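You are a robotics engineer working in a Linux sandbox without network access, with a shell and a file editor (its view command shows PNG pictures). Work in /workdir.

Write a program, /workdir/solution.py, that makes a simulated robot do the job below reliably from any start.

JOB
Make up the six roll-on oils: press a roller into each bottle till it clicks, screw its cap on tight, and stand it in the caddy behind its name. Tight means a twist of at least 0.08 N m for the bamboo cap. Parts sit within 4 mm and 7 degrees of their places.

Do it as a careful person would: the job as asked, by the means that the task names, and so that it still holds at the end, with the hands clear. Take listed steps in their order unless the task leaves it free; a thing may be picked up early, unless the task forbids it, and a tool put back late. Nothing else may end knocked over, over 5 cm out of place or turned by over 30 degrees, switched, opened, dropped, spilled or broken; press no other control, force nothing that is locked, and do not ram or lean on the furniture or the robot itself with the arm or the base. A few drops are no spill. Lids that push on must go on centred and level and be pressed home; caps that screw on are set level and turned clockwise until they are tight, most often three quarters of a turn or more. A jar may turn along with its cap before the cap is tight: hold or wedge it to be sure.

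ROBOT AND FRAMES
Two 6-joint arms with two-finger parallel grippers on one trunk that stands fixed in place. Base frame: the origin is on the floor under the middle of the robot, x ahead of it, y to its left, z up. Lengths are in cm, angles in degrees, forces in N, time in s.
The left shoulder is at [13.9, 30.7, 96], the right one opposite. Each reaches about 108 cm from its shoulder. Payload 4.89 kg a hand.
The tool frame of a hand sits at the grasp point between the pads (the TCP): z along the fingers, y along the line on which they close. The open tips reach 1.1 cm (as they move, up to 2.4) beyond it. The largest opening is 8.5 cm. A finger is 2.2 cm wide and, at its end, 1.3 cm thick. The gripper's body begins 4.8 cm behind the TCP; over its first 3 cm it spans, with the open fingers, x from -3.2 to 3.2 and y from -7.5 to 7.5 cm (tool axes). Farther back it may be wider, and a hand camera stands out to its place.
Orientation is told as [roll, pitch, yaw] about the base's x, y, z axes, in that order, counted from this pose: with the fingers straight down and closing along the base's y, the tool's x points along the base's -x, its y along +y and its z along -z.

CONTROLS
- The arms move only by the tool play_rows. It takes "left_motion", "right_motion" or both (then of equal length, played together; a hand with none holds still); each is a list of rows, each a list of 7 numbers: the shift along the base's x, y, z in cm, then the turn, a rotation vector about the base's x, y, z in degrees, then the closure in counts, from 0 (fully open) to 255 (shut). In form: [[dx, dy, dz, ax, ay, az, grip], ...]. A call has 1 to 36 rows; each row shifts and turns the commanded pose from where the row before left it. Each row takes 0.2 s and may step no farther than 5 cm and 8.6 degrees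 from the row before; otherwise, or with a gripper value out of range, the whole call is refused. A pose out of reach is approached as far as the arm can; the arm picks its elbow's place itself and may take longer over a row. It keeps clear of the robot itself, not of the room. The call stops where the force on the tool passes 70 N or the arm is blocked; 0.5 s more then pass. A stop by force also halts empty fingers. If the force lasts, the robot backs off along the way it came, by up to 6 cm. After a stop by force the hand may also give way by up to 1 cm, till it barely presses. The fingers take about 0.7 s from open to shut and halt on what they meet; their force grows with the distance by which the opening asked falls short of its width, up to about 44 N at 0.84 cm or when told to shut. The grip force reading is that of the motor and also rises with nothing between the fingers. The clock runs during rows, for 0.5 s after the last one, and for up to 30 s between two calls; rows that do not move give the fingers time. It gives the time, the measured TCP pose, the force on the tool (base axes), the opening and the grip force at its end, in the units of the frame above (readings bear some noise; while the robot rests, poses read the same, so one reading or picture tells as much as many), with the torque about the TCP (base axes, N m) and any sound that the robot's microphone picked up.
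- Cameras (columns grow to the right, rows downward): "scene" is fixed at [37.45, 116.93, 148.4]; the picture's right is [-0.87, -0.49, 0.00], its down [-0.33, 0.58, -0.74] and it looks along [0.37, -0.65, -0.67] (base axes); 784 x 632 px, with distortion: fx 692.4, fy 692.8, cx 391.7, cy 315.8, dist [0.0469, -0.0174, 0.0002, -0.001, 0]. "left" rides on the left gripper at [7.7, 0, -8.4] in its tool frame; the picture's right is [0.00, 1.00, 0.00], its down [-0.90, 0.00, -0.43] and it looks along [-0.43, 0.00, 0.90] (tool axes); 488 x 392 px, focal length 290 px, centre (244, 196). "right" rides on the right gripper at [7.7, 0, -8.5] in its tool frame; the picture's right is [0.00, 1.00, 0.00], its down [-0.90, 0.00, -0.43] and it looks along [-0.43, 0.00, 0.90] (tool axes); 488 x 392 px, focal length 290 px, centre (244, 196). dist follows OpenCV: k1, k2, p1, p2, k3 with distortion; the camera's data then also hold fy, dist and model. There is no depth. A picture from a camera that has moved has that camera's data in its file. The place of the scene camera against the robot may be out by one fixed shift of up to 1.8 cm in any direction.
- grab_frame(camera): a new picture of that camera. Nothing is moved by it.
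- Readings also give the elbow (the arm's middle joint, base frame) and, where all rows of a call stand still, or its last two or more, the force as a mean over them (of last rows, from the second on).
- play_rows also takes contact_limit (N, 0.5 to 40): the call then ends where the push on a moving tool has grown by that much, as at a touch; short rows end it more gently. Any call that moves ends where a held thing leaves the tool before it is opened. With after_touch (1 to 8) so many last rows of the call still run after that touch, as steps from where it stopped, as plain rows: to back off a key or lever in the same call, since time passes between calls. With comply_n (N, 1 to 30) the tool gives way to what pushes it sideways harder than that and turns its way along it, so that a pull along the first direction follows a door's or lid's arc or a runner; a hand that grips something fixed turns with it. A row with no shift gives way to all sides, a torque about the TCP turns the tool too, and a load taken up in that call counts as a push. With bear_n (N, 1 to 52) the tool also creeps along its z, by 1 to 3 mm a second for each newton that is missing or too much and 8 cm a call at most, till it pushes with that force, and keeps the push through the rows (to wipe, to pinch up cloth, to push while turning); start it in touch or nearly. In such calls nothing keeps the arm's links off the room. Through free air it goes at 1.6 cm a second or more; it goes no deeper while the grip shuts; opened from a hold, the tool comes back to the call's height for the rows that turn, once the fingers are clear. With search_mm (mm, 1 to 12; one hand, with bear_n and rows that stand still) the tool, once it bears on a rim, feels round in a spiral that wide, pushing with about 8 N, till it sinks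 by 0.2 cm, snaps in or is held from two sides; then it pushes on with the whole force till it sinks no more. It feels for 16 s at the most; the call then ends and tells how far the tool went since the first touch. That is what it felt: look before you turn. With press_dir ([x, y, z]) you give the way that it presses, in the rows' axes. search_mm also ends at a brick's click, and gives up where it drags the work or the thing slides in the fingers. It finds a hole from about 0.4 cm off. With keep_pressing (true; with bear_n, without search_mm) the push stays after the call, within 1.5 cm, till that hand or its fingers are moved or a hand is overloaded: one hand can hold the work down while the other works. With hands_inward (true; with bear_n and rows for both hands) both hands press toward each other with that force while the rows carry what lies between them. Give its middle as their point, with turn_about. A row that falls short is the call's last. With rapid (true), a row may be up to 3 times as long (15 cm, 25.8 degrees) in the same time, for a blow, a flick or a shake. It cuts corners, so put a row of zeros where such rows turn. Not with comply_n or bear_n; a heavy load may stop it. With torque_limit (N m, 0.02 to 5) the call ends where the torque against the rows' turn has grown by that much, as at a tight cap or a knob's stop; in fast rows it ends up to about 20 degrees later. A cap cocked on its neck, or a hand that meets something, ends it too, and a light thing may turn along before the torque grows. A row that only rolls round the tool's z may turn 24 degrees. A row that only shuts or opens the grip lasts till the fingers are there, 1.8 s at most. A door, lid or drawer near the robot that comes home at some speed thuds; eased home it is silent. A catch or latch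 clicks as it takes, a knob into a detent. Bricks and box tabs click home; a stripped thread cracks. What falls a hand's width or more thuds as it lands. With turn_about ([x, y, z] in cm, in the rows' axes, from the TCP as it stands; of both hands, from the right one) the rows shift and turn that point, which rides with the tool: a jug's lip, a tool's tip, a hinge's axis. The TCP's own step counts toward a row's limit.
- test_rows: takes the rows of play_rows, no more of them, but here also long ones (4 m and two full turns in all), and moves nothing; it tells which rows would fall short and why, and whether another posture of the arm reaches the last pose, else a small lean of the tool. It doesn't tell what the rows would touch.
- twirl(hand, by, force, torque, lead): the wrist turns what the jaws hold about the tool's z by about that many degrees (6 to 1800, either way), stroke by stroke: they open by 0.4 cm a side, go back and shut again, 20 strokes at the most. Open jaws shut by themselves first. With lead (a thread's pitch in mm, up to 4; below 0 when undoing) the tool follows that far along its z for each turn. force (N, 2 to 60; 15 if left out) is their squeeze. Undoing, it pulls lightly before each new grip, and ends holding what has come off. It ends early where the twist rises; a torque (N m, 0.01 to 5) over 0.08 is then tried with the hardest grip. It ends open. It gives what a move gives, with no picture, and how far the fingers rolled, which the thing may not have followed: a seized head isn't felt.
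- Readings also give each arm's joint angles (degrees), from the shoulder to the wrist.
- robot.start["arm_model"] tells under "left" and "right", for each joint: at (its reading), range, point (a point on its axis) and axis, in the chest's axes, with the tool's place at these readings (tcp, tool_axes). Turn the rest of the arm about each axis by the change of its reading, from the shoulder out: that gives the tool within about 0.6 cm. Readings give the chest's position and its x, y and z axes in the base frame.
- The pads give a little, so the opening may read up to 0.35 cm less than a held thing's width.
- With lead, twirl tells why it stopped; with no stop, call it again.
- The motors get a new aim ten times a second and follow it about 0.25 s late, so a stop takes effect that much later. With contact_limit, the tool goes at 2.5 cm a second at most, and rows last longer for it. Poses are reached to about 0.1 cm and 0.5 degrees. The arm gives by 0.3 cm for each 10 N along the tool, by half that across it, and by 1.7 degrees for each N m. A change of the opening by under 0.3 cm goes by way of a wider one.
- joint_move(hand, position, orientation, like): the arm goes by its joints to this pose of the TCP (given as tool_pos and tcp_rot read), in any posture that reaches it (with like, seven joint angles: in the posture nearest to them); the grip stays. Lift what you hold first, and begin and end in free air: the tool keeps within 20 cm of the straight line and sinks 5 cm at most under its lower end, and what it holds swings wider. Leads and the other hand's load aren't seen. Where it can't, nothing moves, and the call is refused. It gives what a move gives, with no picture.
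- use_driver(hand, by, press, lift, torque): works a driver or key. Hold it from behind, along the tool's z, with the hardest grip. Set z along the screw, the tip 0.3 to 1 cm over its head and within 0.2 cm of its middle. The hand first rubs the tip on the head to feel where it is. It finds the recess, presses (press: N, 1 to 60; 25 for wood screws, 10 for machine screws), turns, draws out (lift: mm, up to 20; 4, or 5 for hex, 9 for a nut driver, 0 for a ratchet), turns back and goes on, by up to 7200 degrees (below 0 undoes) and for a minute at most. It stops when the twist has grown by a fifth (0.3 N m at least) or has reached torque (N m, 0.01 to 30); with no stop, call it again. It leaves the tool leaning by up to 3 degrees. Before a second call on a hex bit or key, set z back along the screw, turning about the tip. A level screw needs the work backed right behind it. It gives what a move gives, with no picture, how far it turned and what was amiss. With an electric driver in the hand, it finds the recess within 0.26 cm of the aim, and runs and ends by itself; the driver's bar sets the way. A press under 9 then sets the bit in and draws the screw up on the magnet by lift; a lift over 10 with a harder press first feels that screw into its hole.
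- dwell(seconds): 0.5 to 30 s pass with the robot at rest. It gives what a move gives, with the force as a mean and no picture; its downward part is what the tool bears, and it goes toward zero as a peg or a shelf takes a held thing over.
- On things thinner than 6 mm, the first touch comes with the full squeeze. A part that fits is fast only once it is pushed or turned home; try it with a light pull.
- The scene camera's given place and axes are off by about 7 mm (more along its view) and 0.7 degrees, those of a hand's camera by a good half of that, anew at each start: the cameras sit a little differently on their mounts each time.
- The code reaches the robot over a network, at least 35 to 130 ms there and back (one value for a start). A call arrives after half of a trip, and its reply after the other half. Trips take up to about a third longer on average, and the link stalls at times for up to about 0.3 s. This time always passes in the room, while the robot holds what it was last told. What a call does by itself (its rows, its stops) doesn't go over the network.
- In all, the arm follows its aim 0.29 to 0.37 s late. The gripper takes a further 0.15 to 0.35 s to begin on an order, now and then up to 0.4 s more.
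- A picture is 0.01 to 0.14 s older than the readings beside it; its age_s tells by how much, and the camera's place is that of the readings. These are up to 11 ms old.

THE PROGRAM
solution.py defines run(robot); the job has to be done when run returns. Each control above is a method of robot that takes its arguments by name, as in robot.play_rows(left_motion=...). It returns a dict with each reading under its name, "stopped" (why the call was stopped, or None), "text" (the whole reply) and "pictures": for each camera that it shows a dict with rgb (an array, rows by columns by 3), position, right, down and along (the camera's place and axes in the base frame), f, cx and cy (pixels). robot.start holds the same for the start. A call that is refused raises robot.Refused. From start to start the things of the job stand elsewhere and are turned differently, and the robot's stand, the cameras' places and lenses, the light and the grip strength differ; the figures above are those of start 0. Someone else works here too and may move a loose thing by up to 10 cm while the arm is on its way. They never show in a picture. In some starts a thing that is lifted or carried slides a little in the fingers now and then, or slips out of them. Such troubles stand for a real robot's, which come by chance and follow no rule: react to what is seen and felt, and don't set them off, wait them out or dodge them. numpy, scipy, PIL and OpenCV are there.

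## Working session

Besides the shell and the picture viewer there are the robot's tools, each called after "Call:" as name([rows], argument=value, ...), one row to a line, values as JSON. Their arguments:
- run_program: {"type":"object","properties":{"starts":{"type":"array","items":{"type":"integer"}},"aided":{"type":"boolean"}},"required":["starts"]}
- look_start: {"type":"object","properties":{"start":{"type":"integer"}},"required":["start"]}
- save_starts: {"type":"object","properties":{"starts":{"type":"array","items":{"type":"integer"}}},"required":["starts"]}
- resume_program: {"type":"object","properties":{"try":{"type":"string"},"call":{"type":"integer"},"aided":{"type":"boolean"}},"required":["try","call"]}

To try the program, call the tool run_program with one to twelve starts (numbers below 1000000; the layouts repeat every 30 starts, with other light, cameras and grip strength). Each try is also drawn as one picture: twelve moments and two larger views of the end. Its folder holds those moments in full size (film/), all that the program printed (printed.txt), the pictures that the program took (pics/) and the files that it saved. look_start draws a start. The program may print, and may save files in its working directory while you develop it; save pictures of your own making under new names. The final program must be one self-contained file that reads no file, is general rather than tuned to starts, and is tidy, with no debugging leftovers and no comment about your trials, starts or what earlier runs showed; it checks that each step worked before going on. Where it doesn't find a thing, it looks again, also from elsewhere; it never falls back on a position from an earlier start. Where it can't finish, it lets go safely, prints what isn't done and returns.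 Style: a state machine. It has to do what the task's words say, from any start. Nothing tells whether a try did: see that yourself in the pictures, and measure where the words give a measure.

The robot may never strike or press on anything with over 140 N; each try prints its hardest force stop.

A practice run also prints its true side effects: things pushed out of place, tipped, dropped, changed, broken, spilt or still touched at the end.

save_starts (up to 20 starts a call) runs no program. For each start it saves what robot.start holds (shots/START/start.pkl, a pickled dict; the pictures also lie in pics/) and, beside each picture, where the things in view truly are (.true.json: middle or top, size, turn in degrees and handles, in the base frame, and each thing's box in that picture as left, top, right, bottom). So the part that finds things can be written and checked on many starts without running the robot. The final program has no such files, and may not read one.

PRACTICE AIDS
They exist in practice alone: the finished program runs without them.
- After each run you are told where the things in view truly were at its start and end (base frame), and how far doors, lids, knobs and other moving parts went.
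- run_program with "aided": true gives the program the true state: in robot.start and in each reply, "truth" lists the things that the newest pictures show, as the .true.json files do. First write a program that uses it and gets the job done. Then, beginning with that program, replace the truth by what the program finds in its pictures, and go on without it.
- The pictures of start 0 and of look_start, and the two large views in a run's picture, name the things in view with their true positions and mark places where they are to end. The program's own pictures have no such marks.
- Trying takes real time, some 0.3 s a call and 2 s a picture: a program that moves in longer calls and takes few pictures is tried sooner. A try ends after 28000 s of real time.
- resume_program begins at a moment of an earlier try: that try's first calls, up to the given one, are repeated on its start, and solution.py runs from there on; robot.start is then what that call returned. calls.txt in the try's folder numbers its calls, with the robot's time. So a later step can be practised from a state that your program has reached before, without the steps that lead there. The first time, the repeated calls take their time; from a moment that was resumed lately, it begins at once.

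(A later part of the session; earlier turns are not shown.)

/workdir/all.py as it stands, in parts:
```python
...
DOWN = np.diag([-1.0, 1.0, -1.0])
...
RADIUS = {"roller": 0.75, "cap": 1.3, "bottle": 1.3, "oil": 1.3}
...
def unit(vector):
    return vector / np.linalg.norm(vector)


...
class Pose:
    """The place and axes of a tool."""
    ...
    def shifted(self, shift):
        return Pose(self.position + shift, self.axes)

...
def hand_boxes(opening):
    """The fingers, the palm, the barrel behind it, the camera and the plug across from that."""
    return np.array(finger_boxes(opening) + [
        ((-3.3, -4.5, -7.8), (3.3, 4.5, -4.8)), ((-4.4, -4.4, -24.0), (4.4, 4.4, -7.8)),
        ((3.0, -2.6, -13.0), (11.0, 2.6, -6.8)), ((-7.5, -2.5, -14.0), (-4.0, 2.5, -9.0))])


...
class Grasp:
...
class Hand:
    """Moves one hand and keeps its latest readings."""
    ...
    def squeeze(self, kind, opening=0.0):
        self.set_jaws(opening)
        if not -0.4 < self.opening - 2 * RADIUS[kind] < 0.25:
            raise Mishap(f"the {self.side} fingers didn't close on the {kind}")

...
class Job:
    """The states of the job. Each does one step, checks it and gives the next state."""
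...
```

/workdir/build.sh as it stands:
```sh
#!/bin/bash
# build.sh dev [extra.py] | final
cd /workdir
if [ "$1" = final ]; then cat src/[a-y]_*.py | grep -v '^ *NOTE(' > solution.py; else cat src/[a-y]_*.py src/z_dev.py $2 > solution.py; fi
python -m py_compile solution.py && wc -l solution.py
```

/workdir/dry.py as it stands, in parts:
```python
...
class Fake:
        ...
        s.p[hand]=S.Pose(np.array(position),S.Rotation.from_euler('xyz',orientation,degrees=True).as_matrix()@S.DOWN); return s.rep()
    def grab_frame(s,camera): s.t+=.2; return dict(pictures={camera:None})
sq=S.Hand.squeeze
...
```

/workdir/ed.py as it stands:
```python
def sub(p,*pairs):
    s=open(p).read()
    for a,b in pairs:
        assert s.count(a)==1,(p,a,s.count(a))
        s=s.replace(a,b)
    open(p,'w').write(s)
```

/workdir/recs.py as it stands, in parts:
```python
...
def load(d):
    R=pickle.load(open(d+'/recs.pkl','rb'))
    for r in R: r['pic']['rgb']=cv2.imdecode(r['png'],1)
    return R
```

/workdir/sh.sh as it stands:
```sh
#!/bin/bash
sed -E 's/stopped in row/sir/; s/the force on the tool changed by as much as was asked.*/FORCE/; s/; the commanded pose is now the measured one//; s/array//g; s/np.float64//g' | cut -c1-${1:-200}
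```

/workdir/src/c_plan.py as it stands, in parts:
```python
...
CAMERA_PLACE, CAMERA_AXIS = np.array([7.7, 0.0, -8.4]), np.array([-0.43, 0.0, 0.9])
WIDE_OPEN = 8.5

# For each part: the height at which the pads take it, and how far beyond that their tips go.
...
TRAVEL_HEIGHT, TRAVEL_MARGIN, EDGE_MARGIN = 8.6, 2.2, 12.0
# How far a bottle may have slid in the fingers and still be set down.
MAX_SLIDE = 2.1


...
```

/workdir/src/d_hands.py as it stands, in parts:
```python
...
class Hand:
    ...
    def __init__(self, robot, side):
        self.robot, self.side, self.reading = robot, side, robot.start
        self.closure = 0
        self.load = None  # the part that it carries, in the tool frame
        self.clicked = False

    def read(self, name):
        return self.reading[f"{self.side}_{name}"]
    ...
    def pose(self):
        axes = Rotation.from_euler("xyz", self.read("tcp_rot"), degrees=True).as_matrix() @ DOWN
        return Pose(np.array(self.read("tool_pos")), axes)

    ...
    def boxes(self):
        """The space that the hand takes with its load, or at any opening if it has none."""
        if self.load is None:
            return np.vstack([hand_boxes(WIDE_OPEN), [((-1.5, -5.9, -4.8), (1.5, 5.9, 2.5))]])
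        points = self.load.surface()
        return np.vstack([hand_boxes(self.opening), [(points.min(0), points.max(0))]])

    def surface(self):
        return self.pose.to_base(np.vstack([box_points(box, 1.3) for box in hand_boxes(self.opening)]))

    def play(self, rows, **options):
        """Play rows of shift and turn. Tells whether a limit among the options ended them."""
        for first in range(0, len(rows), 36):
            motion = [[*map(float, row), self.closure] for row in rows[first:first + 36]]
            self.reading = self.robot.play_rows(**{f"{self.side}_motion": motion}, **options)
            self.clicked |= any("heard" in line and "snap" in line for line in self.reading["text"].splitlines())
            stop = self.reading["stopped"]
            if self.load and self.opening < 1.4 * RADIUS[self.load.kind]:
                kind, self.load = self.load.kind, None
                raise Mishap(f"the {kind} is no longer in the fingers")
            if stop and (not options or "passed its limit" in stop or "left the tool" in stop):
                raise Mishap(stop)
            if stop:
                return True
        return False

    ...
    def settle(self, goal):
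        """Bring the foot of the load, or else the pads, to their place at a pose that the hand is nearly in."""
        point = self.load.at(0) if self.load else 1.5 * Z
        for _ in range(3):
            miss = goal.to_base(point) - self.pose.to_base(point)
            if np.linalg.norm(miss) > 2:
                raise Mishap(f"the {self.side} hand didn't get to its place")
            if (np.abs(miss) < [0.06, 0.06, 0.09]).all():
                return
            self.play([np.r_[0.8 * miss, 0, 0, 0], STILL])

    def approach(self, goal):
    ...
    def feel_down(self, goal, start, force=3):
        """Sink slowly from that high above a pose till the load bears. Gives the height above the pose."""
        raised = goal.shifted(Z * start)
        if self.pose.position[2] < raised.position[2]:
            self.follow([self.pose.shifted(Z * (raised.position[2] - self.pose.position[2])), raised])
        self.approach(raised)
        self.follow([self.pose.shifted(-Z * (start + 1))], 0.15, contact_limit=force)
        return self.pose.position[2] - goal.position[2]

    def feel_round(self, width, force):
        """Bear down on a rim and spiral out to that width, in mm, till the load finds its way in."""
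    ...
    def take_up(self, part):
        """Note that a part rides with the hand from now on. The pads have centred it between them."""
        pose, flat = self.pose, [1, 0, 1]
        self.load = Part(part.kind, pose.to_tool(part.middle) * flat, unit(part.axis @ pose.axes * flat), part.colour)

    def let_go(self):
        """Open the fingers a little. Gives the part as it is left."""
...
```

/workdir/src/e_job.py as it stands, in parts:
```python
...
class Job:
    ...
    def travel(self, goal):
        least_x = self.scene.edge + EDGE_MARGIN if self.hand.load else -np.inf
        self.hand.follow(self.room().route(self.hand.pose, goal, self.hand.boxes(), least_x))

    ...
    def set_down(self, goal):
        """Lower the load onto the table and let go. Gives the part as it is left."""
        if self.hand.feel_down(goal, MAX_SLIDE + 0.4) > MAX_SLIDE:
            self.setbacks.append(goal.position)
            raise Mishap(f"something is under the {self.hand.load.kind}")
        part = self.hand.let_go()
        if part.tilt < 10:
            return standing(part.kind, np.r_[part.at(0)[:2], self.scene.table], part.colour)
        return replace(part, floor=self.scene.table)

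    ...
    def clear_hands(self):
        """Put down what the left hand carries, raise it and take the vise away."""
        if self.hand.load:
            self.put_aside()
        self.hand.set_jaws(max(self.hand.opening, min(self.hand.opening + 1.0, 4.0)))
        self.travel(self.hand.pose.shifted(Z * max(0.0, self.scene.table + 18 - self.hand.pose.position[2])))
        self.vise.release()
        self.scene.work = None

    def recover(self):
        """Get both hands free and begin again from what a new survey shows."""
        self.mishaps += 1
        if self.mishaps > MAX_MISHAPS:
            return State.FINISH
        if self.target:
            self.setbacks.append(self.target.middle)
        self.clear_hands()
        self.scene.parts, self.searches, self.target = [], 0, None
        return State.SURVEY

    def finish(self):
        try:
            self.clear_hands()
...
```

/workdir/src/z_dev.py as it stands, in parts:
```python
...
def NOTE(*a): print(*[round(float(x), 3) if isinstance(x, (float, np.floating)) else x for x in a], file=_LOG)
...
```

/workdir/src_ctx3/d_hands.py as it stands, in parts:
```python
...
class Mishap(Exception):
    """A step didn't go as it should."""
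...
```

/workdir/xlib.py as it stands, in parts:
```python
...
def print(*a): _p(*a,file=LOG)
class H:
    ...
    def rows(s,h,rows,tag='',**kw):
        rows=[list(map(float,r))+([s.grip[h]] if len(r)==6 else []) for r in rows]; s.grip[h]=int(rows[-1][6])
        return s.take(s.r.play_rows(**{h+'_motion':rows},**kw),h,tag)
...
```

View /workdir/v/m.png

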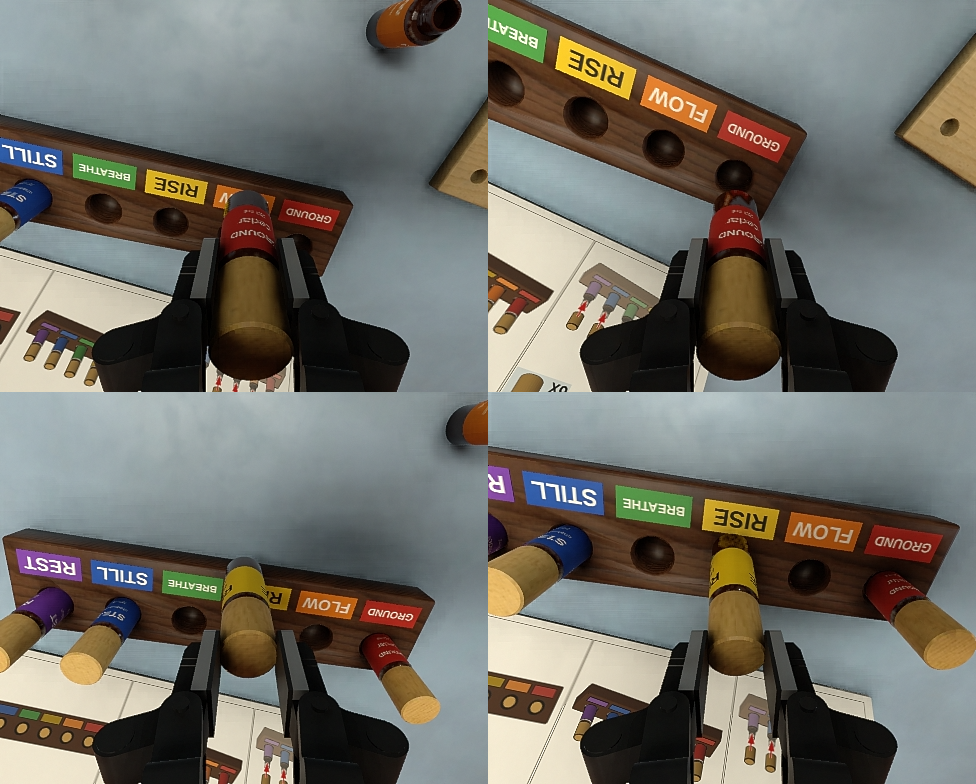

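```bash
cd /workdir && cat > _e.py <<'EOF'
from ed import sub
sub('src/c_plan.py',
('''# How far a bottle may have slid in the fingers and still be set down.
MAX_SLIDE = 2.1
''','''# How far a load can slide in the fingers before it leaves them, and how much of that is taken as a matter of course.
MAX_SLIDE, SMALL_SLIDE = 4.8, 2.1
'''),
('''WIDE_OPEN = 8.5
''','''WIDE_OPEN, EMPTY_OPENING = 8.5, 1.05
'''))
sub('src/d_hands.py',
('''        self.clicked = False

    def read''','''        self.sag = 0.0  # how much lower the load may hang, since it bore that much too early
        self.clicked = False

    def read'''),
('''        points = self.load.surface()
        return np.vstack([hand_boxes(self.opening), [(points.min(0), points.max(0))]])
''','''        points = np.vstack([self.load.surface() - sag * self.pose.axes[2] for sag in (0, self.sag)])
        return np.vstack([hand_boxes(self.opening), [(points.min(0), points.max(0))]])
'''),
('''        for first in range(0, len(rows), 36):
            motion = [[*map(float, row), self.closure] for row in rows[first:first + 36]]
''','''        for end in reversed(range(len(rows), 0, -36)):
            motion = [[*map(float, row), self.closure] for row in rows[max(end - 36, 0):end]]
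'''),
('''self.opening < 1.4 * RADIUS[self.load.kind]:''','''self.opening < EMPTY_OPENING:'''),
('''        return self.pose.position[2] - goal.position[2]

    def feel_round''','''        height = self.pose.position[2] - goal.position[2]
        self.sag = max(height, 0.0)
        return height

    def feel_round'''),
('''unit(part.axis @ pose.axes * flat), part.colour)
''','''unit(part.axis @ pose.axes * flat), part.colour)
        self.sag = 0.0
'''))
sub('src/e_job.py',
('''        """Lower the load onto the table and let go. Gives the part as it is left."""
        if self.hand.feel_down(goal, MAX_SLIDE + 0.4) > MAX_SLIDE:
            self.setbacks.append(goal.position)
            raise Mishap(f"something is under the {self.hand.load.kind}")
''','''        """Lower the load onto the table and let go. Gives the part as it is left.

        A load that bears far too early has something under it, unless it did so at the last place too.
        """
        slide = max(SMALL_SLIDE, self.hand.sag + 0.5)
        if self.hand.feel_down(goal, MAX_SLIDE + 0.4) > slide:
            raise Mishap(f"the {self.hand.load.kind} has slid in the fingers, or something is under it")
'''),
('''        """Put down what the left hand carries, raise it and take the vise away."""
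        if self.hand.load:
''','''        """Put what the left hand carries down elsewhere, raise the hand and take the vise away."""
        if self.hand.load:
            self.setbacks.append(self.hand.pose.position)
'''),
('''        try:
            self.clear_hands()
            self.travel(Pose(np.array([self.scene.edge, 55.0, self.scene.table + 30]), DOWN))
        except (Mishap, self.hand.robot.Refused) as trouble:
            print(f"The hands aren't clear: {trouble}.")
''','''        for _ in range(3):
            try:
                self.clear_hands()
                self.travel(Pose(np.array([self.scene.edge, 55.0, self.scene.table + 30]), DOWN))
                break
            except (Mishap, self.hand.robot.Refused) as trouble:
                print(f"The hands aren't clear yet: {trouble}.")
'''))
EOF
python _e.py && grep -n 'SLIDE' src/*.py | cut -c1-170; grep -c . runs/021_start134/calls.txt; cat runs/021_start134/printed.txt | head -3; grep -h '^FEEL oil' runs/020_*/log.txt | awk '{print}' | sed -E 's/.*xy \[ *([-0-9.]+) +([-0-9.]+) *\].*/\1 \2/' | python -c "
import sys,numpy as np
a=np.loadtxt(sys.stdin); print(len(a), np.median(np.hypot(*a.T)), np.percentile(np.hypot(*a.T),90))"
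```

```text
src/c_plan.py:18:MAX_SLIDE, SMALL_SLIDE = 4.8, 2.1
src/e_job.py:104:        slide = max(SMALL_SLIDE, self.hand.sag + 0.5)
src/e_job.py:105:        if self.hand.feel_down(goal, MAX_SLIDE + 0.4) > slide:
src/e_job.py:389:        if not hand.insert(goals, HOLE_DEPTH + MAX_SLIDE, HOLE_DEPTH - 0.6, 2):
480
STOW: the left hand met something on its way.
RECOVER: the left hand met something on its way.
RECOVER: the left hand met something on its way.
90 0.0608276253029822 0.0992934934566906
```

```bash
cd /workdir && cat > x_slide.py <<'EOF'
MAX_MISHAPS = 14
_st = dict(rng=None, n=0, s=0.0)
_co = Job.close_on
def _co2(job, part, grasp):
    r = job.hand.robot
    if _st['rng'] is None: _st['rng'] = np.random.default_rng(int(r.start['pictures']['scene']['rgb'].astype(int).sum()))
    rng = _st['rng']; _st['s'] = 0.0
    p, lo, hi = {'oil': (.35, 1.7, 4.4), 'bottle': (.15, 1.5, 3.3), 'cap': (.08, .3, .7), 'roller': (0, 0, 0)}[part.kind]
    if grasp and part.upright and _st['n'] < 3 and rng.random() < p:
        _st['n'] += 1; _st['s'] = s = rng.uniform(lo, hi)
        NOTE('STAGED SLIDE', part.kind, part.colour, s, 'lean', grasp.lean)
        grasp = Grasp(grasp.pose.shifted(Z * s), grasp.opening, grasp.lean)
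        try: return _co(job, part, grasp)
        except Mishap as e:
            if "didn't close" in str(e) and job.hand.opening > 1.1: return
            raise
    return _co(job, part, grasp)
Job.close_on = _co2
_tu = Hand.take_up
def _tu2(h, part):
    s, _st['s'] = _st['s'], 0.0
    return _tu(h, replace(part, middle=part.middle + Z * s))
Hand.take_up = _tu2
EOF
./build.sh dev x_slide.py && timeout 300 python dry.py 0 2>&1 | head -4 | cut -c1-200
```

```text
1614 solution.py
runs/007_start1 84 sim 1067 cpu 9 bad 0 0 [5, 0, 5, 0, 0, 0] [] [64.0, 21.0] [64.0, 21.0]
runs/007_start3 84 sim 1052 cpu 11 bad 0 0 [0, 0, 0, 0, 0, 0] [] [64.0, 23.0] [64.0, 24.0]
runs/007_start5 69 sim 862 cpu 7 bad 0 0 [0, 0, 0, 0, 0] [] [64.0, 18.0] [64.0, 18.0]
runs/009_start7 84 sim 1081 cpu 9 bad 0 0 [15, 0, 0, 0, 0, 5] ['r0/0.8'] [63.0, 13.0] [63.0, 35.0]
```

Call:
run_program(starts=[134,105,106,107,108,109,123,124,125,126], aided=true)

```text
start 134: the program ran to its end; ended at 2336 s after 943 calls; force stops 0; side effects: none; picture: runs/022_start134/film.png
truly, at the start (base frame, cm): walnut oil caddy middle [89.6, 49.8, 75.6], turned -83.0 degrees; red roll-on bottle middle [75.4, 51.1, 77.7], turned -93.0 degrees; orange roll-on bottle middle [71.0, 63.2, 77.7], turned 135.0 degrees; yellow roll-on bottle middle [74.1, 41.0, 77.7], turned -4.0 degrees; green roll-on bottle middle [68.2, 45.6, 77.7], turned -105.0 degrees; blue roll-on bottle middle [80.3, 45.6, 77.7], turned -89.0 degrees; purple roll-on bottle middle [74.8, 58.3, 77.7], turned -171.0 degrees; roller insert middle [94.2, 71.3, 75.1], turned -67.0 degrees; bamboo cap middle [68.6, 37.4, 75.6], turned -90.0 degrees; roller insert middle [66.2, 59.6, 75.1], turned -19.0 degrees;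 bamboo cap middle [68.6, 27.3, 75.6], turned -89.0 degrees; roller insert middle [63.3, 78.6, 75.1], turned -7.0 degrees; bamboo cap middle [83.7, 10.8, 75.6], turned -79.0 degrees; roller insert middle [70.5, 57.7, 75.1], turned 29.0 degrees; bamboo cap middle [75.2, 31.9, 75.6], turned -90.0 degrees; roller insert middle [83.0, 82.7, 75.1], turned -88.0 degrees
truly, at the end (base frame, cm): walnut oil caddy middle [89.5, 49.9, 75.6], turned -83.0 degrees; red roll-on bottle middle [89.1, 64.0, 78.7], turned -77.0 degrees; orange roll-on bottle middle [89.7, 58.3, 78.7], turned 178.0 degrees; yellow roll-on bottle middle [90.4, 52.8, 78.7], turned 1.0 degrees; green roll-on bottle middle [91.1, 47.2, 78.7], turned -51.0 degrees; blue roll-on bottle middle [91.6, 41.7, 78.7], turned -75.0 degrees; purple roll-on bottle middle [92.3, 36.1, 78.7], turned 155.0 degrees; bamboo cap middle [90.4, 52.8, 82.8], turned -45.0 degrees; bamboo cap middle [89.7, 58.3, 82.8], turned 60.0 degrees; bamboo cap middle [91.1, 47.2, 82.8], turned 69.0 degrees; bamboo cap middle [92.3, 36.1, 82.8], turned -48.0 degrees; bamboo cap middle [91.6, 41.7, 82.8], turned 72.0 degrees; bamboo cap middle [89.1, 64.0, 82.8], turned 106.0 degrees; roller holder middle [75.5, 80.5, 74.9], turned -90.0 degrees
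STOW: the oil doesn't go into its hole.
STOW: the oil doesn't go into its hole.
STOW: the oil drags.
6 of 6 oils are made up and stand in the caddy.

start 105: the program ran to its end; ended at 3197 s after 1363 calls; force stops 0; side effects: none; picture: runs/022_start105/film.png
truly, at the start (base frame, cm): walnut oil caddy middle [93.1, 48.5, 75.6], turned -108.0 degrees; red roll-on bottle middle [80.7, 54.0, 77.7], turned -61.0 degrees; orange roll-on bottle middle [69.0, 62.3, 77.7], turned -121.0 degrees; yellow roll-on bottle middle [76.6, 38.3, 77.7], turned -30.0 degrees; green roll-on bottle middle [68.9, 37.6, 77.7], turned 31.0 degrees; blue roll-on bottle middle [65.4, 47.3, 77.7], turned -97.0 degrees; purple roll-on bottle middle [77.0, 61.3, 77.7], turned -93.0 degrees; roller insert middle [83.9, 72.7, 75.1], turned 173.0 degrees; bamboo cap middle [70.6, 32.1, 75.6], turned -116.0 degrees; roller insert middle [90.0, 83.2, 75.1], turned -177.0 degrees; bamboo cap middle [67.3, 20.2, 75.6], turned -163.0 degrees; roller insert middle [62.8, 71.6, 75.1], turned -123.0 degrees; bamboo cap middle [63.4, 29.5, 75.6], turned -61.0 degrees; roller insert middle [80.3, 66.6, 75.1], turned -94.0 degrees; bamboo cap middle [79.6, 32.3, 75.6], turned -61.0 degrees; roller insert middle [65.2, 67.5, 75.1], turned 116.0 degrees
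truly, at the end (base frame, cm): walnut oil caddy middle [93.1, 48.5, 75.6], turned -108.0 degrees; red roll-on bottle middle [64.0, 36.0, 77.7], turned -168.0 degrees; orange roll-on bottle middle [96.8, 56.1, 78.7], turned -90.0 degrees; yellow roll-on bottle middle [95.1, 50.9, 78.7], turned 17.0 degrees; green roll-on bottle middle [93.4, 45.5, 78.7], turned 30.0 degrees; blue roll-on bottle middle [91.6, 40.0, 78.7], turned -68.0 degrees; purple roll-on bottle middle [89.9, 34.8, 78.7], turned -123.0 degrees; bamboo cap middle [95.1, 50.9, 82.8], turned 30.0 degrees; bamboo cap middle [67.3, 20.2, 75.6], turned -163.0 degrees; roller insert middle [64.0, 36.0, 81.7], turned 55.0 degrees; bamboo cap middle [93.4, 45.5, 82.8], turned 29.0 degrees; bamboo cap middle [89.9, 34.8, 82.8], turned 14.0 degrees; bamboo cap middle [91.6, 40.0, 82.8], turned -55.0 degrees; bamboo cap middle [96.8, 56.1, 82.8], turned 28.0 degrees; roller holder middle [75.5, 80.5, 74.9], turned -90.0 degrees
CLAMP: the bottle has slid in the fingers, or something is under it.
CLAMP: the bottle has slid in the fingers, or something is under it.
PRESS_ROLLER: the left fingers didn't close on the roller.
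STOW: the oil doesn't go into its hole.
SEAT_CAP: the left hand didn't turn as far as it should.
SEAT_CAP: the left hand didn't turn as far as it should.
SEAT_CAP: the left hand didn't turn as far as it should.
SEAT_CAP: the left hand didn't turn as far as it should.
SEAT_CAP: the left hand didn't turn as far as it should.
SEAT_CAP: the left hand didn't turn as far as it should.
SEAT_CAP: the left hand didn't turn as far as it should.
Not done for the red oil: cap and caddy.
5 of 6 oils are made up and stand in the caddy.

start 106: the program ran to its end; ended at 2449 s after 1022 calls; force stops 0; side effects: none; picture: runs/022_start106/film.png
truly, at the start (base frame, cm): walnut oil caddy middle [90.1, 48.6, 75.6], turned -88.0 degrees; red roll-on bottle middle [78.0, 55.9, 77.7], turned 140.0 degrees; orange roll-on bottle middle [78.6, 67.4, 77.7], turned -118.0 degrees; yellow roll-on bottle middle [80.5, 41.4, 77.7], turned 107.0 degrees; green roll-on bottle middle [74.8, 45.2, 77.7], turned 167.0 degrees; blue roll-on bottle middle [67.7, 45.6, 77.7], turned -114.0 degrees; purple roll-on bottle middle [77.8, 60.5, 77.7], turned -90.0 degrees; roller insert middle [82.0, 50.6, 75.1], turned 23.0 degrees; bamboo cap middle [73.2, 31.3, 75.6], turned -82.0 degrees; roller insert middle [98.0, 70.4, 75.1], turned 20.0 degrees; bamboo cap middle [84.0, 16.1, 75.6], turned -101.0 degrees; roller insert middle [71.2, 97.4, 75.1], turned 144.0 degrees; bamboo cap middle [81.9, 9.1, 75.6], turned -18.0 degrees; roller insert middle [84.1, 80.2, 75.1], turned 1.0 degrees; bamboo cap middle [89.3, 23.6, 75.6], turned -123.0 degrees; roller insert middle [82.4, 56.6, 75.1], turned -84.0 degrees
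truly, at the end (base frame, cm): walnut oil caddy middle [90.1, 48.6, 75.6], turned -87.0 degrees; red roll-on bottle middle [90.7, 62.6, 78.7], turned 124.0 degrees; orange roll-on bottle middle [91.0, 57.1, 78.7], turned -130.0 degrees; yellow roll-on bottle middle [91.2, 51.5, 78.7], turned 173.0 degrees; green roll-on bottle middle [91.5, 45.8, 78.7], turned -151.0 degrees; blue roll-on bottle middle [91.8, 40.3, 78.7], turned -66.0 degrees; purple roll-on bottle middle [92.0, 34.6, 78.7], turned -149.0 degrees; bamboo cap middle [92.0, 34.6, 82.8], turned -21.0 degrees; bamboo cap middle [91.5, 45.8, 82.8], turned 64.0 degrees; bamboo cap middle [90.7, 62.6, 82.8], turned 131.0 degrees; bamboo cap middle [91.0, 57.1, 82.8], turned -31.0 degrees; bamboo cap middle [91.2, 51.5, 82.8], turned 45.0 degrees; bamboo cap middle [91.8, 40.3, 82.8], turned 15.0 degrees; roller holder middle [75.5, 80.5, 74.9], turned -90.0 degrees
CLAMP: the bottle has slid in the fingers, or something is under it.
STOW: the oil doesn't go into its hole.
CLAMP: the oil has slid in the fingers, or something is under it.
PRESS_ROLLER: the roller is no longer in the fingers.
6 of 6 oils are made up and stand in the caddy.

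start 107: the program ran to its end; ended at 2707 s after 1080 calls; force stops 0; side effects: none; picture: runs/022_start107/film.png
truly, at the start (base frame, cm): walnut oil caddy middle [89.7, 48.0, 75.6], turned -89.0 degrees; red roll-on bottle middle [74.5, 47.9, 77.7], turned -85.0 degrees; orange roll-on bottle middle [80.7, 68.9, 77.7], turned -150.0 degrees; yellow roll-on bottle middle [79.5, 47.4, 77.7], turned -27.0 degrees; green roll-on bottle middle [69.8, 35.2, 77.7], turned -88.0 degrees; blue roll-on bottle middle [68.1, 50.9, 77.7], turned 159.0 degrees; purple roll-on bottle middle [74.1, 63.9, 77.7], turned 126.0 degrees; roller insert middle [73.8, 69.2, 75.1], turned -142.0 degrees; bamboo cap middle [74.9, 36.9, 75.6], turned -84.0 degrees; roller insert middle [75.9, 57.8, 75.1], turned 41.0 degrees; bamboo cap middle [66.0, 23.8, 75.6], turned -116.0 degrees; roller insert middle [64.7, 62.0, 75.1], turned 123.0 degrees; bamboo cap middle [71.3, 14.0, 75.6], turned -68.0 degrees; roller insert middle [100.5, 61.5, 75.1], turned 166.0 degrees; bamboo cap middle [81.9, 36.3, 75.6], turned 87.0 degrees; roller insert middle [65.6, 75.7, 75.1], turned -76.0 degrees
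truly, at the end (base frame, cm): walnut oil caddy middle [89.7, 48.0, 75.6], turned -89.0 degrees; red roll-on bottle middle [90.7, 62.1, 78.7], turned -46.0 degrees; orange roll-on bottle middle [90.7, 56.5, 78.7], turned -162.0 degrees; yellow roll-on bottle middle [90.8, 50.9, 78.7], turned -74.0 degrees; green roll-on bottle middle [90.8, 45.2, 78.7], turned -42.0 degrees; blue roll-on bottle middle [91.0, 39.6, 78.7], turned -155.0 degrees; purple roll-on bottle middle [91.1, 34.0, 78.7], turned 101.0 degrees; bamboo cap middle [90.7, 62.1, 82.9], turned 48.0 degrees; bamboo cap middle [91.0, 39.6, 82.9], turned 22.0 degrees; bamboo cap middle [90.8, 45.2, 82.8], turned 61.0 degrees; bamboo cap middle [90.7, 56.5, 82.8], turned 180.0 degrees; bamboo cap middle [90.8, 50.9, 82.8], turned 95.0 degrees; bamboo cap middle [91.1, 34.0, 82.8], turned -114.0 degrees; tall bamboo frame middle [84.2, -18.0, 75.5], turned 180.0 degrees; roller holder middle [75.5, 80.5, 74.9], turned -90.0 degrees
STOW: the oil doesn't go into its hole.
SEAT_CAP: the left fingers didn't close on the cap.
SCREW_CAP: the cap didn't take its thread.
STOW: the oil doesn't go into its hole.
CLAMP: the bottle has slid in the fingers, or something is under it.
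6 of 6 oils are made up and stand in the caddy.

start 108: the program ran to its end; ended at 2239 s after 920 calls; force stops 0; side effects: none; picture: runs/022_start108/film.png
truly, at the start (base frame, cm): walnut oil caddy middle [88.7, 50.6, 75.6], turned -89.0 degrees; red roll-on bottle middle [76.8, 52.3, 77.7], turned -38.0 degrees; orange roll-on bottle middle [69.2, 67.3, 77.7], turned -74.0 degrees; yellow roll-on bottle middle [78.5, 45.9, 77.7], turned -168.0 degrees; green roll-on bottle middle [71.6, 47.5, 77.7], turned 136.0 degrees; blue roll-on bottle middle [65.8, 48.0, 77.7], turned -103.0 degrees; purple roll-on bottle middle [72.9, 57.4, 77.7], turned -68.0 degrees; roller insert middle [93.4, 73.7, 75.1], turned -27.0 degrees; bamboo cap middle [66.9, 30.8, 75.6], turned -24.0 degrees; roller insert middle [83.5, 78.4, 75.1], turned -178.0 degrees; bamboo cap middle [72.2, 24.2, 75.6], turned -103.0 degrees; roller insert middle [98.2, 59.2, 75.1], turned 32.0 degrees; bamboo cap middle [77.3, 12.1, 75.6], turned -123.0 degrees; roller insert middle [74.5, 66.4, 75.1], turned -176.0 degrees; bamboo cap middle [69.2, 41.6, 75.6], turned -127.0 degrees; roller insert middle [87.0, 77.0, 75.1], turned 152.0 degrees
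truly, at the end (base frame, cm): walnut oil caddy middle [88.7, 50.6, 75.6], turned -89.0 degrees; red roll-on bottle middle [89.6, 64.8, 78.7], turned -15.0 degrees; orange roll-on bottle middle [89.6, 59.1, 78.7], turned -44.0 degrees; yellow roll-on bottle middle [89.8, 53.5, 78.7], turned -81.0 degrees; green roll-on bottle middle [89.9, 47.9, 78.7], turned 137.0 degrees; blue roll-on bottle middle [90.1, 42.3, 78.7], turned -59.0 degrees; purple roll-on bottle middle [90.3, 36.6, 78.7], turned -102.0 degrees; bamboo cap middle [89.6, 59.1, 82.8], turned 111.0 degrees; bamboo cap middle [89.9, 47.9, 82.8], turned -13.0 degrees; bamboo cap middle [90.1, 42.3, 82.8], turned 27.0 degrees; bamboo cap middle [89.8, 53.5, 82.8], turned 22.0 degrees; bamboo cap middle [89.6, 64.8, 82.8], turned 15.0 degrees; bamboo cap middle [90.3, 36.6, 82.8], turned -45.0 degrees; roller holder middle [75.5, 80.5, 74.9], turned -90.0 degrees
CLAMP: the bottle has slid in the fingers, or something is under it.
STOW: the oil doesn't go into its hole.
STOW: the oil doesn't go into its hole.
6 of 6 oils are made up and stand in the caddy.

start 109: the program ran to its end; ended at 2532 s after 1022 calls; force stops 0; side effects: none; picture: runs/022_start109/film.png
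truly, at the start (base frame, cm): walnut oil caddy middle [90.0, 52.3, 75.6], turned -90.0 degrees; red roll-on bottle middle [77.2, 53.0, 77.7], turned -32.0 degrees; orange roll-on bottle middle [71.8, 58.2, 77.7], turned -157.0 degrees; yellow roll-on bottle middle [73.1, 48.1, 77.7], turned -84.0 degrees; green roll-on bottle middle [71.3, 39.8, 77.7], turned -87.0 degrees; blue roll-on bottle middle [65.6, 45.5, 77.7], turned -111.0 degrees; purple roll-on bottle middle [78.7, 62.1, 77.7], turned -88.0 degrees; roller insert middle [96.5, 74.6, 75.1], turned 142.0 degrees; bamboo cap middle [83.6, 25.2, 75.6], turned -121.0 degrees; roller insert middle [76.7, 58.1, 75.1], turned -21.0 degrees; bamboo cap middle [73.1, 26.5, 75.6], turned -69.0 degrees; roller insert middle [81.9, 56.7, 75.1], turned 164.0 degrees; bamboo cap middle [83.8, 9.9, 75.6], turned -100.0 degrees; roller insert middle [76.2, 66.6, 75.1], turned -19.0 degrees; bamboo cap middle [76.4, 42.0, 75.6], turned -124.0 degrees; roller insert middle [97.7, 65.5, 75.1], turned 152.0 degrees
truly, at the end (base frame, cm): walnut oil caddy middle [89.8, 52.2, 75.6], turned -91.0 degrees; red roll-on bottle middle [91.1, 66.2, 78.7], turned -20.0 degrees; orange roll-on bottle middle [91.1, 60.7, 78.7], turned -146.0 degrees; yellow roll-on bottle middle [90.9, 55.0, 78.7], turned -85.0 degrees; green roll-on bottle middle [90.9, 49.4, 78.7], turned -39.0 degrees; blue roll-on bottle middle [90.9, 43.8, 78.7], turned -125.0 degrees; purple roll-on bottle middle [91.0, 38.2, 78.7], turned -124.0 degrees; bamboo cap middle [91.1, 66.2, 82.8], turned 26.0 degrees; bamboo cap middle [90.9, 55.0, 82.8], turned 50.0 degrees; bamboo cap middle [90.9, 43.9, 82.8], turned 52.0 degrees; bamboo cap middle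 [91.0, 38.2, 82.8], turned -36.0 degrees; bamboo cap middle [91.1, 60.7, 82.8], turned 15.0 degrees; bamboo cap middle [90.9, 49.4, 82.8], turned 53.0 degrees; roller holder middle [75.5, 80.5, 74.9], turned -90.0 degrees
STOW: the oil doesn't go into its hole.
STOW: the oil doesn't go into its hole.
CLAMP: the oil is no longer in the fingers.
PRESS_ROLLER: the left fingers didn't close on the roller.
6 of 6 oils are made up and stand in the caddy.

start 123: the program ran to its end; ended at 1701 s after 712 calls; force stops 0; side effects: none; picture: runs/022_start123/film.png
truly, at the start (base frame, cm): walnut oil caddy middle [87.1, 50.1, 75.6], turned -90.0 degrees; red roll-on bottle middle [78.5, 52.6, 77.7], turned -69.0 degrees; orange roll-on bottle middle [71.0, 61.9, 77.7], turned -126.0 degrees; yellow roll-on bottle middle [79.3, 41.2, 77.7], turned 106.0 degrees; green roll-on bottle middle [73.1, 43.2, 77.7], turned -120.0 degrees; blue roll-on bottle middle [66.7, 47.2, 77.7], turned -133.0 degrees; purple roll-on bottle middle [86.0, 71.3, 77.7], turned -17.0 degrees; roller insert middle [73.9, 56.9, 75.1], turned -123.0 degrees; bamboo cap middle [68.5, 30.3, 75.6], turned -25.0 degrees; roller insert middle [95.2, 52.7, 75.1], turned -177.0 degrees; bamboo cap middle [85.5, 18.3, 75.6], turned 175.0 degrees; roller insert middle [66.6, 73.0, 75.1], turned -103.0 degrees; bamboo cap middle [71.8, 15.7, 75.6], turned -79.0 degrees; roller insert middle [97.4, 73.5, 75.1], turned 63.0 degrees; bamboo cap middle [77.3, 30.8, 75.6], turned -114.0 degrees; roller insert middle [71.5, 51.5, 75.1], turned -13.0 degrees
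truly, at the end (base frame, cm): walnut oil caddy middle [87.0, 50.2, 75.6], turned -90.0 degrees; red roll-on bottle middle [88.2, 64.3, 78.7], turned -54.0 degrees; orange roll-on bottle middle [88.1, 58.6, 78.7], turned -93.0 degrees; yellow roll-on bottle middle [88.1, 52.9, 78.7], turned 106.0 degrees; green roll-on bottle middle [88.2, 47.5, 78.7], turned -75.0 degrees; blue roll-on bottle middle [88.2, 41.9, 78.7], turned -84.0 degrees; purple roll-on bottle middle [88.2, 36.2, 78.7], turned -96.0 degrees; bamboo cap middle [88.2, 47.5, 82.9], turned 94.0 degrees; bamboo cap middle [88.1, 52.9, 82.8], turned -95.0 degrees; bamboo cap middle [88.1, 58.6, 82.8], turned 44.0 degrees; bamboo cap middle [88.2, 36.2, 82.8], turned -42.0 degrees; bamboo cap middle [88.2, 41.9, 82.8], turned 42.0 degrees; bamboo cap middle [88.2, 64.3, 82.8], turned 67.0 degrees; roller holder middle [75.5, 80.5, 74.9], turned -90.0 degrees
CLAMP: the bottle has slid in the fingers, or something is under it.
6 of 6 oils are made up and stand in the caddy.

start 124: the program ran to its end; ended at 2900 s after 1303 calls; force stops 0; side effects: none; picture: runs/022_start124/film.png
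truly, at the start (base frame, cm): walnut oil caddy middle [93.0, 50.8, 75.6], turned -92.0 degrees; red roll-on bottle middle [80.7, 51.7, 77.7], turned -30.0 degrees; orange roll-on bottle middle [64.6, 60.9, 77.7], turned -104.0 degrees; yellow roll-on bottle middle [83.1, 46.6, 77.7], turned -60.0 degrees; green roll-on bottle middle [66.9, 48.7, 77.7], turned -91.0 degrees; blue roll-on bottle middle [69.5, 61.9, 77.7], turned -118.0 degrees; purple roll-on bottle middle [72.8, 48.1, 77.7], turned -106.0 degrees; roller insert middle [85.4, 59.5, 75.1], turned 103.0 degrees; bamboo cap middle [82.8, 37.1, 75.6], turned -71.0 degrees; roller insert middle [70.6, 53.3, 75.1], turned -150.0 degrees; bamboo cap middle [73.3, 25.2, 75.6], turned -55.0 degrees; roller insert middle [70.7, 67.9, 75.1], turned 151.0 degrees; bamboo cap middle [66.9, 20.5, 75.6], turned -76.0 degrees; roller insert middle [80.4, 93.3, 75.1], turned 3.0 degrees; bamboo cap middle [71.4, 41.6, 75.6], turned 45.0 degrees; roller insert middle [81.9, 64.9, 75.1], turned -132.0 degrees
truly, at the end (base frame, cm): walnut oil caddy middle [93.0, 50.8, 75.6], turned -92.0 degrees; red roll-on bottle middle [94.7, 64.8, 78.7], turned -15.0 degrees; orange roll-on bottle middle [64.0, 36.0, 77.7], turned 164.0 degrees; yellow roll-on bottle middle [94.3, 53.6, 78.7], turned -32.0 degrees; green roll-on bottle middle [94.1, 47.9, 78.7], turned -45.0 degrees; blue roll-on bottle middle [93.9, 42.4, 78.7], turned -85.0 degrees; purple roll-on bottle middle [93.7, 36.8, 78.7], turned -121.0 degrees; bamboo cap middle [94.7, 64.8, 82.8], turned 33.0 degrees; bamboo cap middle [94.1, 47.9, 82.8], turned 80.0 degrees; bamboo cap middle [66.9, 20.5, 75.6], turned -76.0 degrees; roller insert middle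 [64.0, 36.0, 81.7], turned -163.0 degrees; bamboo cap middle [94.3, 53.6, 82.8], turned 178.0 degrees; bamboo cap middle [93.7, 36.8, 82.8], turned -27.0 degrees; bamboo cap middle [93.9, 42.4, 82.9], turned 79.0 degrees; roller holder middle [75.5, 80.5, 74.9], turned -90.0 degrees
PRESS_ROLLER: the left fingers didn't close on the roller.
STOW: the oil doesn't go into its hole.
CLAMP: the oil has slid in the fingers, or something is under it.
SEAT_CAP: the left hand didn't turn as far as it should.
SEAT_CAP: the left hand didn't turn as far as it should.
SEAT_CAP: the left hand didn't turn as far as it should.
SEAT_CAP: the left hand didn't turn as far as it should.
SEAT_CAP: the left hand didn't turn as far as it should.
SEAT_CAP: the left hand didn't turn as far as it should.
SEAT_CAP: the left hand didn't turn as far as it should.
Not done for the orange oil: cap and caddy.
5 of 6 oils are made up and stand in the caddy.

start 125: the program ran to its end; ended at 1853 s after 810 calls; force stops 0; side effects: none; picture: runs/022_start125/film.png
truly, at the start (base frame, cm): walnut oil caddy middle [91.2, 52.3, 75.6], turned -80.0 degrees; red roll-on bottle middle [76.4, 53.9, 77.7], turned -161.0 degrees; orange roll-on bottle middle [64.7, 52.9, 77.7], turned -103.0 degrees; yellow roll-on bottle middle [74.4, 42.6, 77.7], turned -52.0 degrees; green roll-on bottle middle [63.9, 48.0, 77.7], turned -71.0 degrees; blue roll-on bottle middle [70.7, 57.4, 77.7], turned -98.0 degrees; purple roll-on bottle middle [77.7, 59.5, 77.7], turned -103.0 degrees; roller insert middle [63.6, 61.4, 75.1], turned -174.0 degrees; bamboo cap middle [67.9, 41.7, 75.6], turned -105.0 degrees; roller insert middle [74.2, 95.5, 75.1], turned -43.0 degrees; bamboo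 cap middle [71.3, 24.2, 75.6], turned -94.0 degrees; roller insert middle [63.3, 73.9, 75.1], turned -34.0 degrees; bamboo cap middle [85.3, 12.6, 75.6], turned -57.0 degrees; roller insert middle [82.6, 92.6, 75.1], turned -8.0 degrees; bamboo cap middle [75.8, 36.0, 75.6], turned -146.0 degrees; roller insert middle [77.8, 71.3, 76.1], turned 95.0 degrees
truly, at the end (base frame, cm): walnut oil caddy middle [91.1, 52.3, 75.6], turned -80.0 degrees; red roll-on bottle middle [90.0, 66.3, 78.7], turned 169.0 degrees; orange roll-on bottle middle [90.9, 60.8, 78.7], turned -72.0 degrees; yellow roll-on bottle middle [91.9, 55.2, 78.7], turned -52.0 degrees; green roll-on bottle middle [92.8, 49.6, 78.7], turned -5.0 degrees; blue roll-on bottle middle [93.8, 44.2, 78.7], turned -52.0 degrees; purple roll-on bottle middle [94.7, 38.6, 78.7], turned -133.0 degrees; bamboo cap middle [92.8, 49.6, 82.8], turned 35.0 degrees; bamboo cap middle [93.8, 44.2, 82.8], turned 57.0 degrees; bamboo cap middle [90.9, 60.8, 82.8], turned 109.0 degrees; bamboo cap middle [91.9, 55.2, 82.8], turned -23.0 degrees; bamboo cap middle [94.7, 38.6, 82.8], turned -55.0 degrees; bamboo cap middle [90.0, 66.3, 82.8], turned -11.0 degrees; roller holder middle [76.1, 76.1, 74.9], turned -100.0 degrees
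SEAT_CAP: the left fingers didn't close on the cap.
CLAMP: the bottle has slid in the fingers, or something is under it.
6 of 6 oils are made up and stand in the caddy.

start 126: the program ran to its end; ended at 1867 s after 766 calls; force stops 0; side effects: none; picture: runs/022_start126/film.png
truly, at the start (base frame, cm): walnut oil caddy middle [90.8, 51.4, 75.6], turned -80.0 degrees; red roll-on bottle middle [75.9, 46.5, 77.7], turned -78.0 degrees; orange roll-on bottle middle [69.9, 65.6, 77.7], turned 32.0 degrees; yellow roll-on bottle middle [77.4, 36.8, 77.7], turned -37.0 degrees; green roll-on bottle middle [70.4, 37.9, 77.7], turned -110.0 degrees; blue roll-on bottle middle [68.7, 46.8, 77.7], turned -116.0 degrees; purple roll-on bottle middle [80.6, 51.6, 77.7], turned -68.0 degrees; roller insert middle [90.1, 75.5, 75.1], turned -153.0 degrees; bamboo cap middle [69.5, 33.0, 75.6], turned -102.0 degrees; roller insert middle [80.5, 62.4, 75.1], turned -139.0 degrees; bamboo cap middle [65.3, 27.2, 75.6], turned -98.0 degrees; roller insert middle [76.2, 92.9, 75.1], turned -145.0 degrees; bamboo cap middle [83.6, 20.0, 75.6], turned -24.0 degrees; roller insert middle [73.9, 50.5, 75.1], turned -14.0 degrees; bamboo cap middle [83.2, 26.3, 75.6], turned -74.0 degrees; roller insert middle [74.5, 62.1, 75.1], turned 39.0 degrees
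truly, at the end (base frame, cm): walnut oil caddy middle [90.8, 51.4, 75.6], turned -81.0 degrees; red roll-on bottle middle [89.7, 65.4, 78.7], turned -70.0 degrees; orange roll-on bottle middle [90.6, 60.0, 78.7], turned 77.0 degrees; yellow roll-on bottle middle [91.5, 54.3, 78.7], turned -21.0 degrees; green roll-on bottle middle [92.3, 48.9, 78.7], turned -125.0 degrees; blue roll-on bottle middle [93.3, 43.3, 78.7], turned -55.0 degrees; purple roll-on bottle middle [94.3, 37.9, 78.7], turned -82.0 degrees; bamboo cap middle [92.3, 48.9, 82.8], turned 47.0 degrees; bamboo cap middle [93.3, 43.3, 82.8], turned 53.0 degrees; bamboo cap middle [89.7, 65.4, 82.8], turned 73.0 degrees; bamboo cap middle [94.3, 37.9, 82.8], turned 2.0 degrees; bamboo cap middle [90.6, 60.0, 82.8], turned 72.0 degrees; bamboo cap middle [91.5, 54.3, 82.8], turned 24.0 degrees; roller holder middle [75.5, 80.5, 74.9], turned -90.0 degrees
CLAMP: the bottle has slid in the fingers, or something is under it.
PRESS_ROLLER: the left fingers didn't close on the roller.
6 of 6 oils are made up and stand in the caddy.
```

```bash
cd /workdir; for s in 105 124; do echo "#### $s"; grep -m1 -B12 -A3 "didn't turn" runs/022_start$s/log.txt | ./sh.sh 260; done; grep -h -o "stopped in row[^\"']*" runs/022_start{105,124}/log.txt | sed -E 's/row [0-9]+//' | sort | uniq -c | sort -rn | head; grep -E "^== clamp" -A1 runs/022_start124/log.txt | grep ' r ' | cut -c1-70
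```

```text
#### 105
  #867 t2146.9 l 19r [64.0, 36.02, 84.05] [0.1, 0.2, -135.1] F [1.1, 0.1, 0.6] Tz 0.0 w 1.5 34.7 {'contact_limit': 8} ['heard: snap', "sir 14 (left hand): FORCE
FEEL roller 0.01 xy [-0.07 -0.03] lean 0 click True
  #868 t2148.3 l 1r [63.99, 36.02, 84.05] [0.1, 0.2, -135.1] F [-0.8, -0.8, -0.5] Tz 0.01 w 2.28 0.1  
== inspect call 868 red ('cap', '', ([67.3 , 20.15, 75.51]))
  #869 t2151.5 l 12r [68.13, 21.77, 86.8] [-0.2, -0.1, -117.7] F [0.5, 0.0, 0.5] Tz -0.03 w 2.28 0.1  
  #870 t2153.3 l 1r [68.12, 21.76, 86.81] [-0.2, -0.1, -117.7] F [-0.3, -0.5, 0.4] Tz 0.07 w 8.47 0.0  
  #872 t2155.7 l 18r [67.17, 21.14, 86.9] [-0.1, -0.1, -74.7] F [0.1, 0.2, 0.9] Tz 0.01 w 8.47 0.1  ['left hand out of reach, approached as far as the arm can: row 7 (row 7: the arm would meet the other arm; short by 0.1 cm and 4.0 degrees)']
  #874 t2161.3 l 27r [67.52, 18.64, 87.03] [0.0, 0.0, 88.6] F [0.1, 0.3, -0.6] Tz 0.0 w 8.47 0.1  ['left hand out of reach, approached as far as the arm can: row 23 (row 23: the arm would meet the other arm; short by 0.1 cm and 6.0 degrees)']
FOUND ('cap', '', ([67.27, 20.17, 75.51]), 0, ('bamboo', 'err', ([-0.03, -0.03, -0.09]), 'tilt', 0)) cpu 0.657
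== seat_cap call 875 red ('cap', '', ([67.27, 20.17, 75.51]))
  #876 t2164.5 l 17r [67.45, 19.47, 82.62] [0.1, 0.1, 32.8] F [0.4, 0.0, -0.1] Tz -0.01 w 8.47 0.0  ['left hand out of reach, approached as far as the arm can: row 9 (row 9: the arm would meet the other arm; short by 0.2 cm and 8.0 degrees)']
  #877 t2166.1 l 1r [67.44, 19.47, 82.62] [0.1, 0.1, 32.9] F [-0.2, 0.5, 0.2] Tz -0.03 w 3.97 0.1  
!! MISHAP seat_cap Mishap("the left hand didn't turn as far as it should")
== recover call 877 red ('cap', '', ([67.27, 20.17, 75.51]))
  #878 t2167.8 l 1r [67.55, 19.51, 82.61] [0.1, 0.2, 32.9] F [-0.8, -0.4, -0.2] Tz -0.02 w 4.0 0.0  
  #879 t2169.9 l 7r [67.3, 19.54, 91.97] [0.1, 0.2, 32.9] F [-0.3, 0.5, 0.3] Tz 0.0 w 4.0 0.1  
#### 124
  #813 t1941.5 l 19r [64.07, 36.19, 84.08] [-0.1, -4.9, -119.9] F [0.3, -0.8, -0.6] Tz 0.04 w 1.53 27.7 {'contact_limit': 8} ['heard: snap', "sir 14 (left hand): FORCE
FEEL roller 0.01 xy [ 0.   -0.06] lean 5 click True
  #814 t1942.6 l 1r [64.07, 36.19, 84.08] [-0.1, -4.9, -119.9] F [-0.7, 0.6, -0.1] Tz 0.01 w 2.3 0.0  
== inspect call 814 orange ('cap', '', ([66.97, 20.43, 75.52]))
  #815 t1945.7 l 12r [67.74, 21.93, 86.81] [-0.1, -0.3, -117.6] F [-0.5, 0.2, 0.0] Tz 0.01 w 2.3 0.0  
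  #816 t1947.6 l 1r [67.74, 21.92, 86.81] [-0.1, -0.3, -117.6] F [-0.8, -1.0, -0.3] Tz -0.03 w 8.5 0.0  
  #818 t1949.8 l 18r [66.98, 21.55, 86.91] [-0.3, 0.1, -80.9] F [0.8, -0.1, -0.6] Tz 0.0 w 8.5 0.0  ['left hand out of reach, approached as far as the arm can: row 7 (row 7: the arm would meet the other arm; short by 0.2 cm and 8.0 degrees)']
  #820 t1951.0 l 27r [66.98, 21.55, 86.9] [-0.4, 0.1, -80.9] F [-0.5, 0.3, 0.4] Tz 0.01 w 8.5 0.0  ['left hand out of reach, approached as far as the arm can: row 2 (row 2: the arm would meet the other arm; short by 0.1 cm and 8.0 degrees)']
FOUND ('cap', '', ([66.98, 20.47, 75.52]), 0, ('bamboo', 'err', ([ 0.08, -0.03, -0.08]), 'tilt', 0)) cpu 1.506
== seat_cap call 821 orange ('cap', '', ([66.98, 20.47, 75.52]))
  #822 t1953.5 l 13r [66.98, 21.55, 86.9] [-0.4, 0.1, -80.9] F [-0.1, -0.9, 0.1] Tz -0.02 w 8.5 0.0  ['left hand out of reach, approached as far as the arm can: row 2 (row 2: the arm would meet the other arm; short by 0.1 cm and 7.0 degrees)']
  #823 t1955.0 l 1r [66.98, 21.55, 86.9] [-0.4, 0.1, -80.9] F [0.1, 0.0, -0.7] Tz -0.01 w 3.96 0.1  
!! MISHAP seat_cap Mishap("the left hand didn't turn as far as it should")
== recover call 823 orange ('cap', '', ([66.98, 20.47, 75.52]))
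  #824 t1955.8 l 1r [66.98, 21.55, 86.9] [-0.4, 0.1, -80.9] F [0.8, 0.2, 0.5] Tz -0.02 w 3.96 0.1  
  #825 t1957.7 l 6r [67.15, 21.66, 91.95] [-0.1, 0.1, -80.9] F [0.4, 0.1, 0.6] Tz -0.02 w 3.96 0.0  
     86 stopped in  (left hand): the force on the tool changed by as much as was asked; the commanded pose now lies on the row
     13 stopped in  (left hand): it sank and bears again, or is held from two sides; the commanded pose is now the measured one
     10 stopped in  (left hand): the torque grew by the amount asked; the commanded pose is now the measured one
  #42 t89.5 r 1r [50.01, 12.0, 88.01] [0.5, 81.9, -149.5] F [0.2, -0.2
  #129 t283.7 r 8r [54.43, 30.65, 78.71] [0.5, 81.9, -149.5] F [0.6, 0
  #218 t517.5 r 3r [54.35, 30.46, 78.75] [0.2, 81.9, -150.0] F [-0.3, 
  #379 t913.8 r 3r [54.34, 30.44, 78.75] [0.0, 81.9, -150.0] F [0.3, -
  #437 t1026.9 r 3r [54.34, 30.44, 78.76] [0.0, 81.9, -149.9] F [-0.1,
  #478 t1124.5 r 3r [54.45, 30.46, 78.75] [0.1, 81.9, -149.9] F [0.0, 
  #579 t1371.9 r 3r [54.42, 30.42, 78.64] [0.7, 81.9, -149.4] F [0.2, 
  #679 t1605.9 r 3r [54.35, 30.42, 78.64] [0.1, 81.8, -149.7] F [0.8, 
  #777 t1851.5 r 3r [54.43, 30.45, 78.71] [0.4, 82.0, -149.7] F [0.2, 
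  #863 t2030.2 r 3r [54.32, 30.42, 78.73] [0.3, 82.0, -149.8] F [0.5, 
  #929 t2161.5 r 3r [54.41, 30.45, 78.7] [0.5, 82.0, -149.6] F [0.5, -
  #995 t2292.7 r 3r [54.43, 30.46, 78.76] [0.5, 82.0, -149.6] F [0.0, 
  #1058 t2418.9 r 3r [54.37, 30.49, 78.68] [0.5, 82.0, -149.6] F [0.7,
  #1121 t2544.9 r 3r [54.34, 30.47, 78.73] [0.7, 82.0, -149.4] F [0.0,
  #1186 t2674.2 r 3r [54.33, 30.41, 78.79] [0.8, 82.0, -149.2] F [0.0,
```

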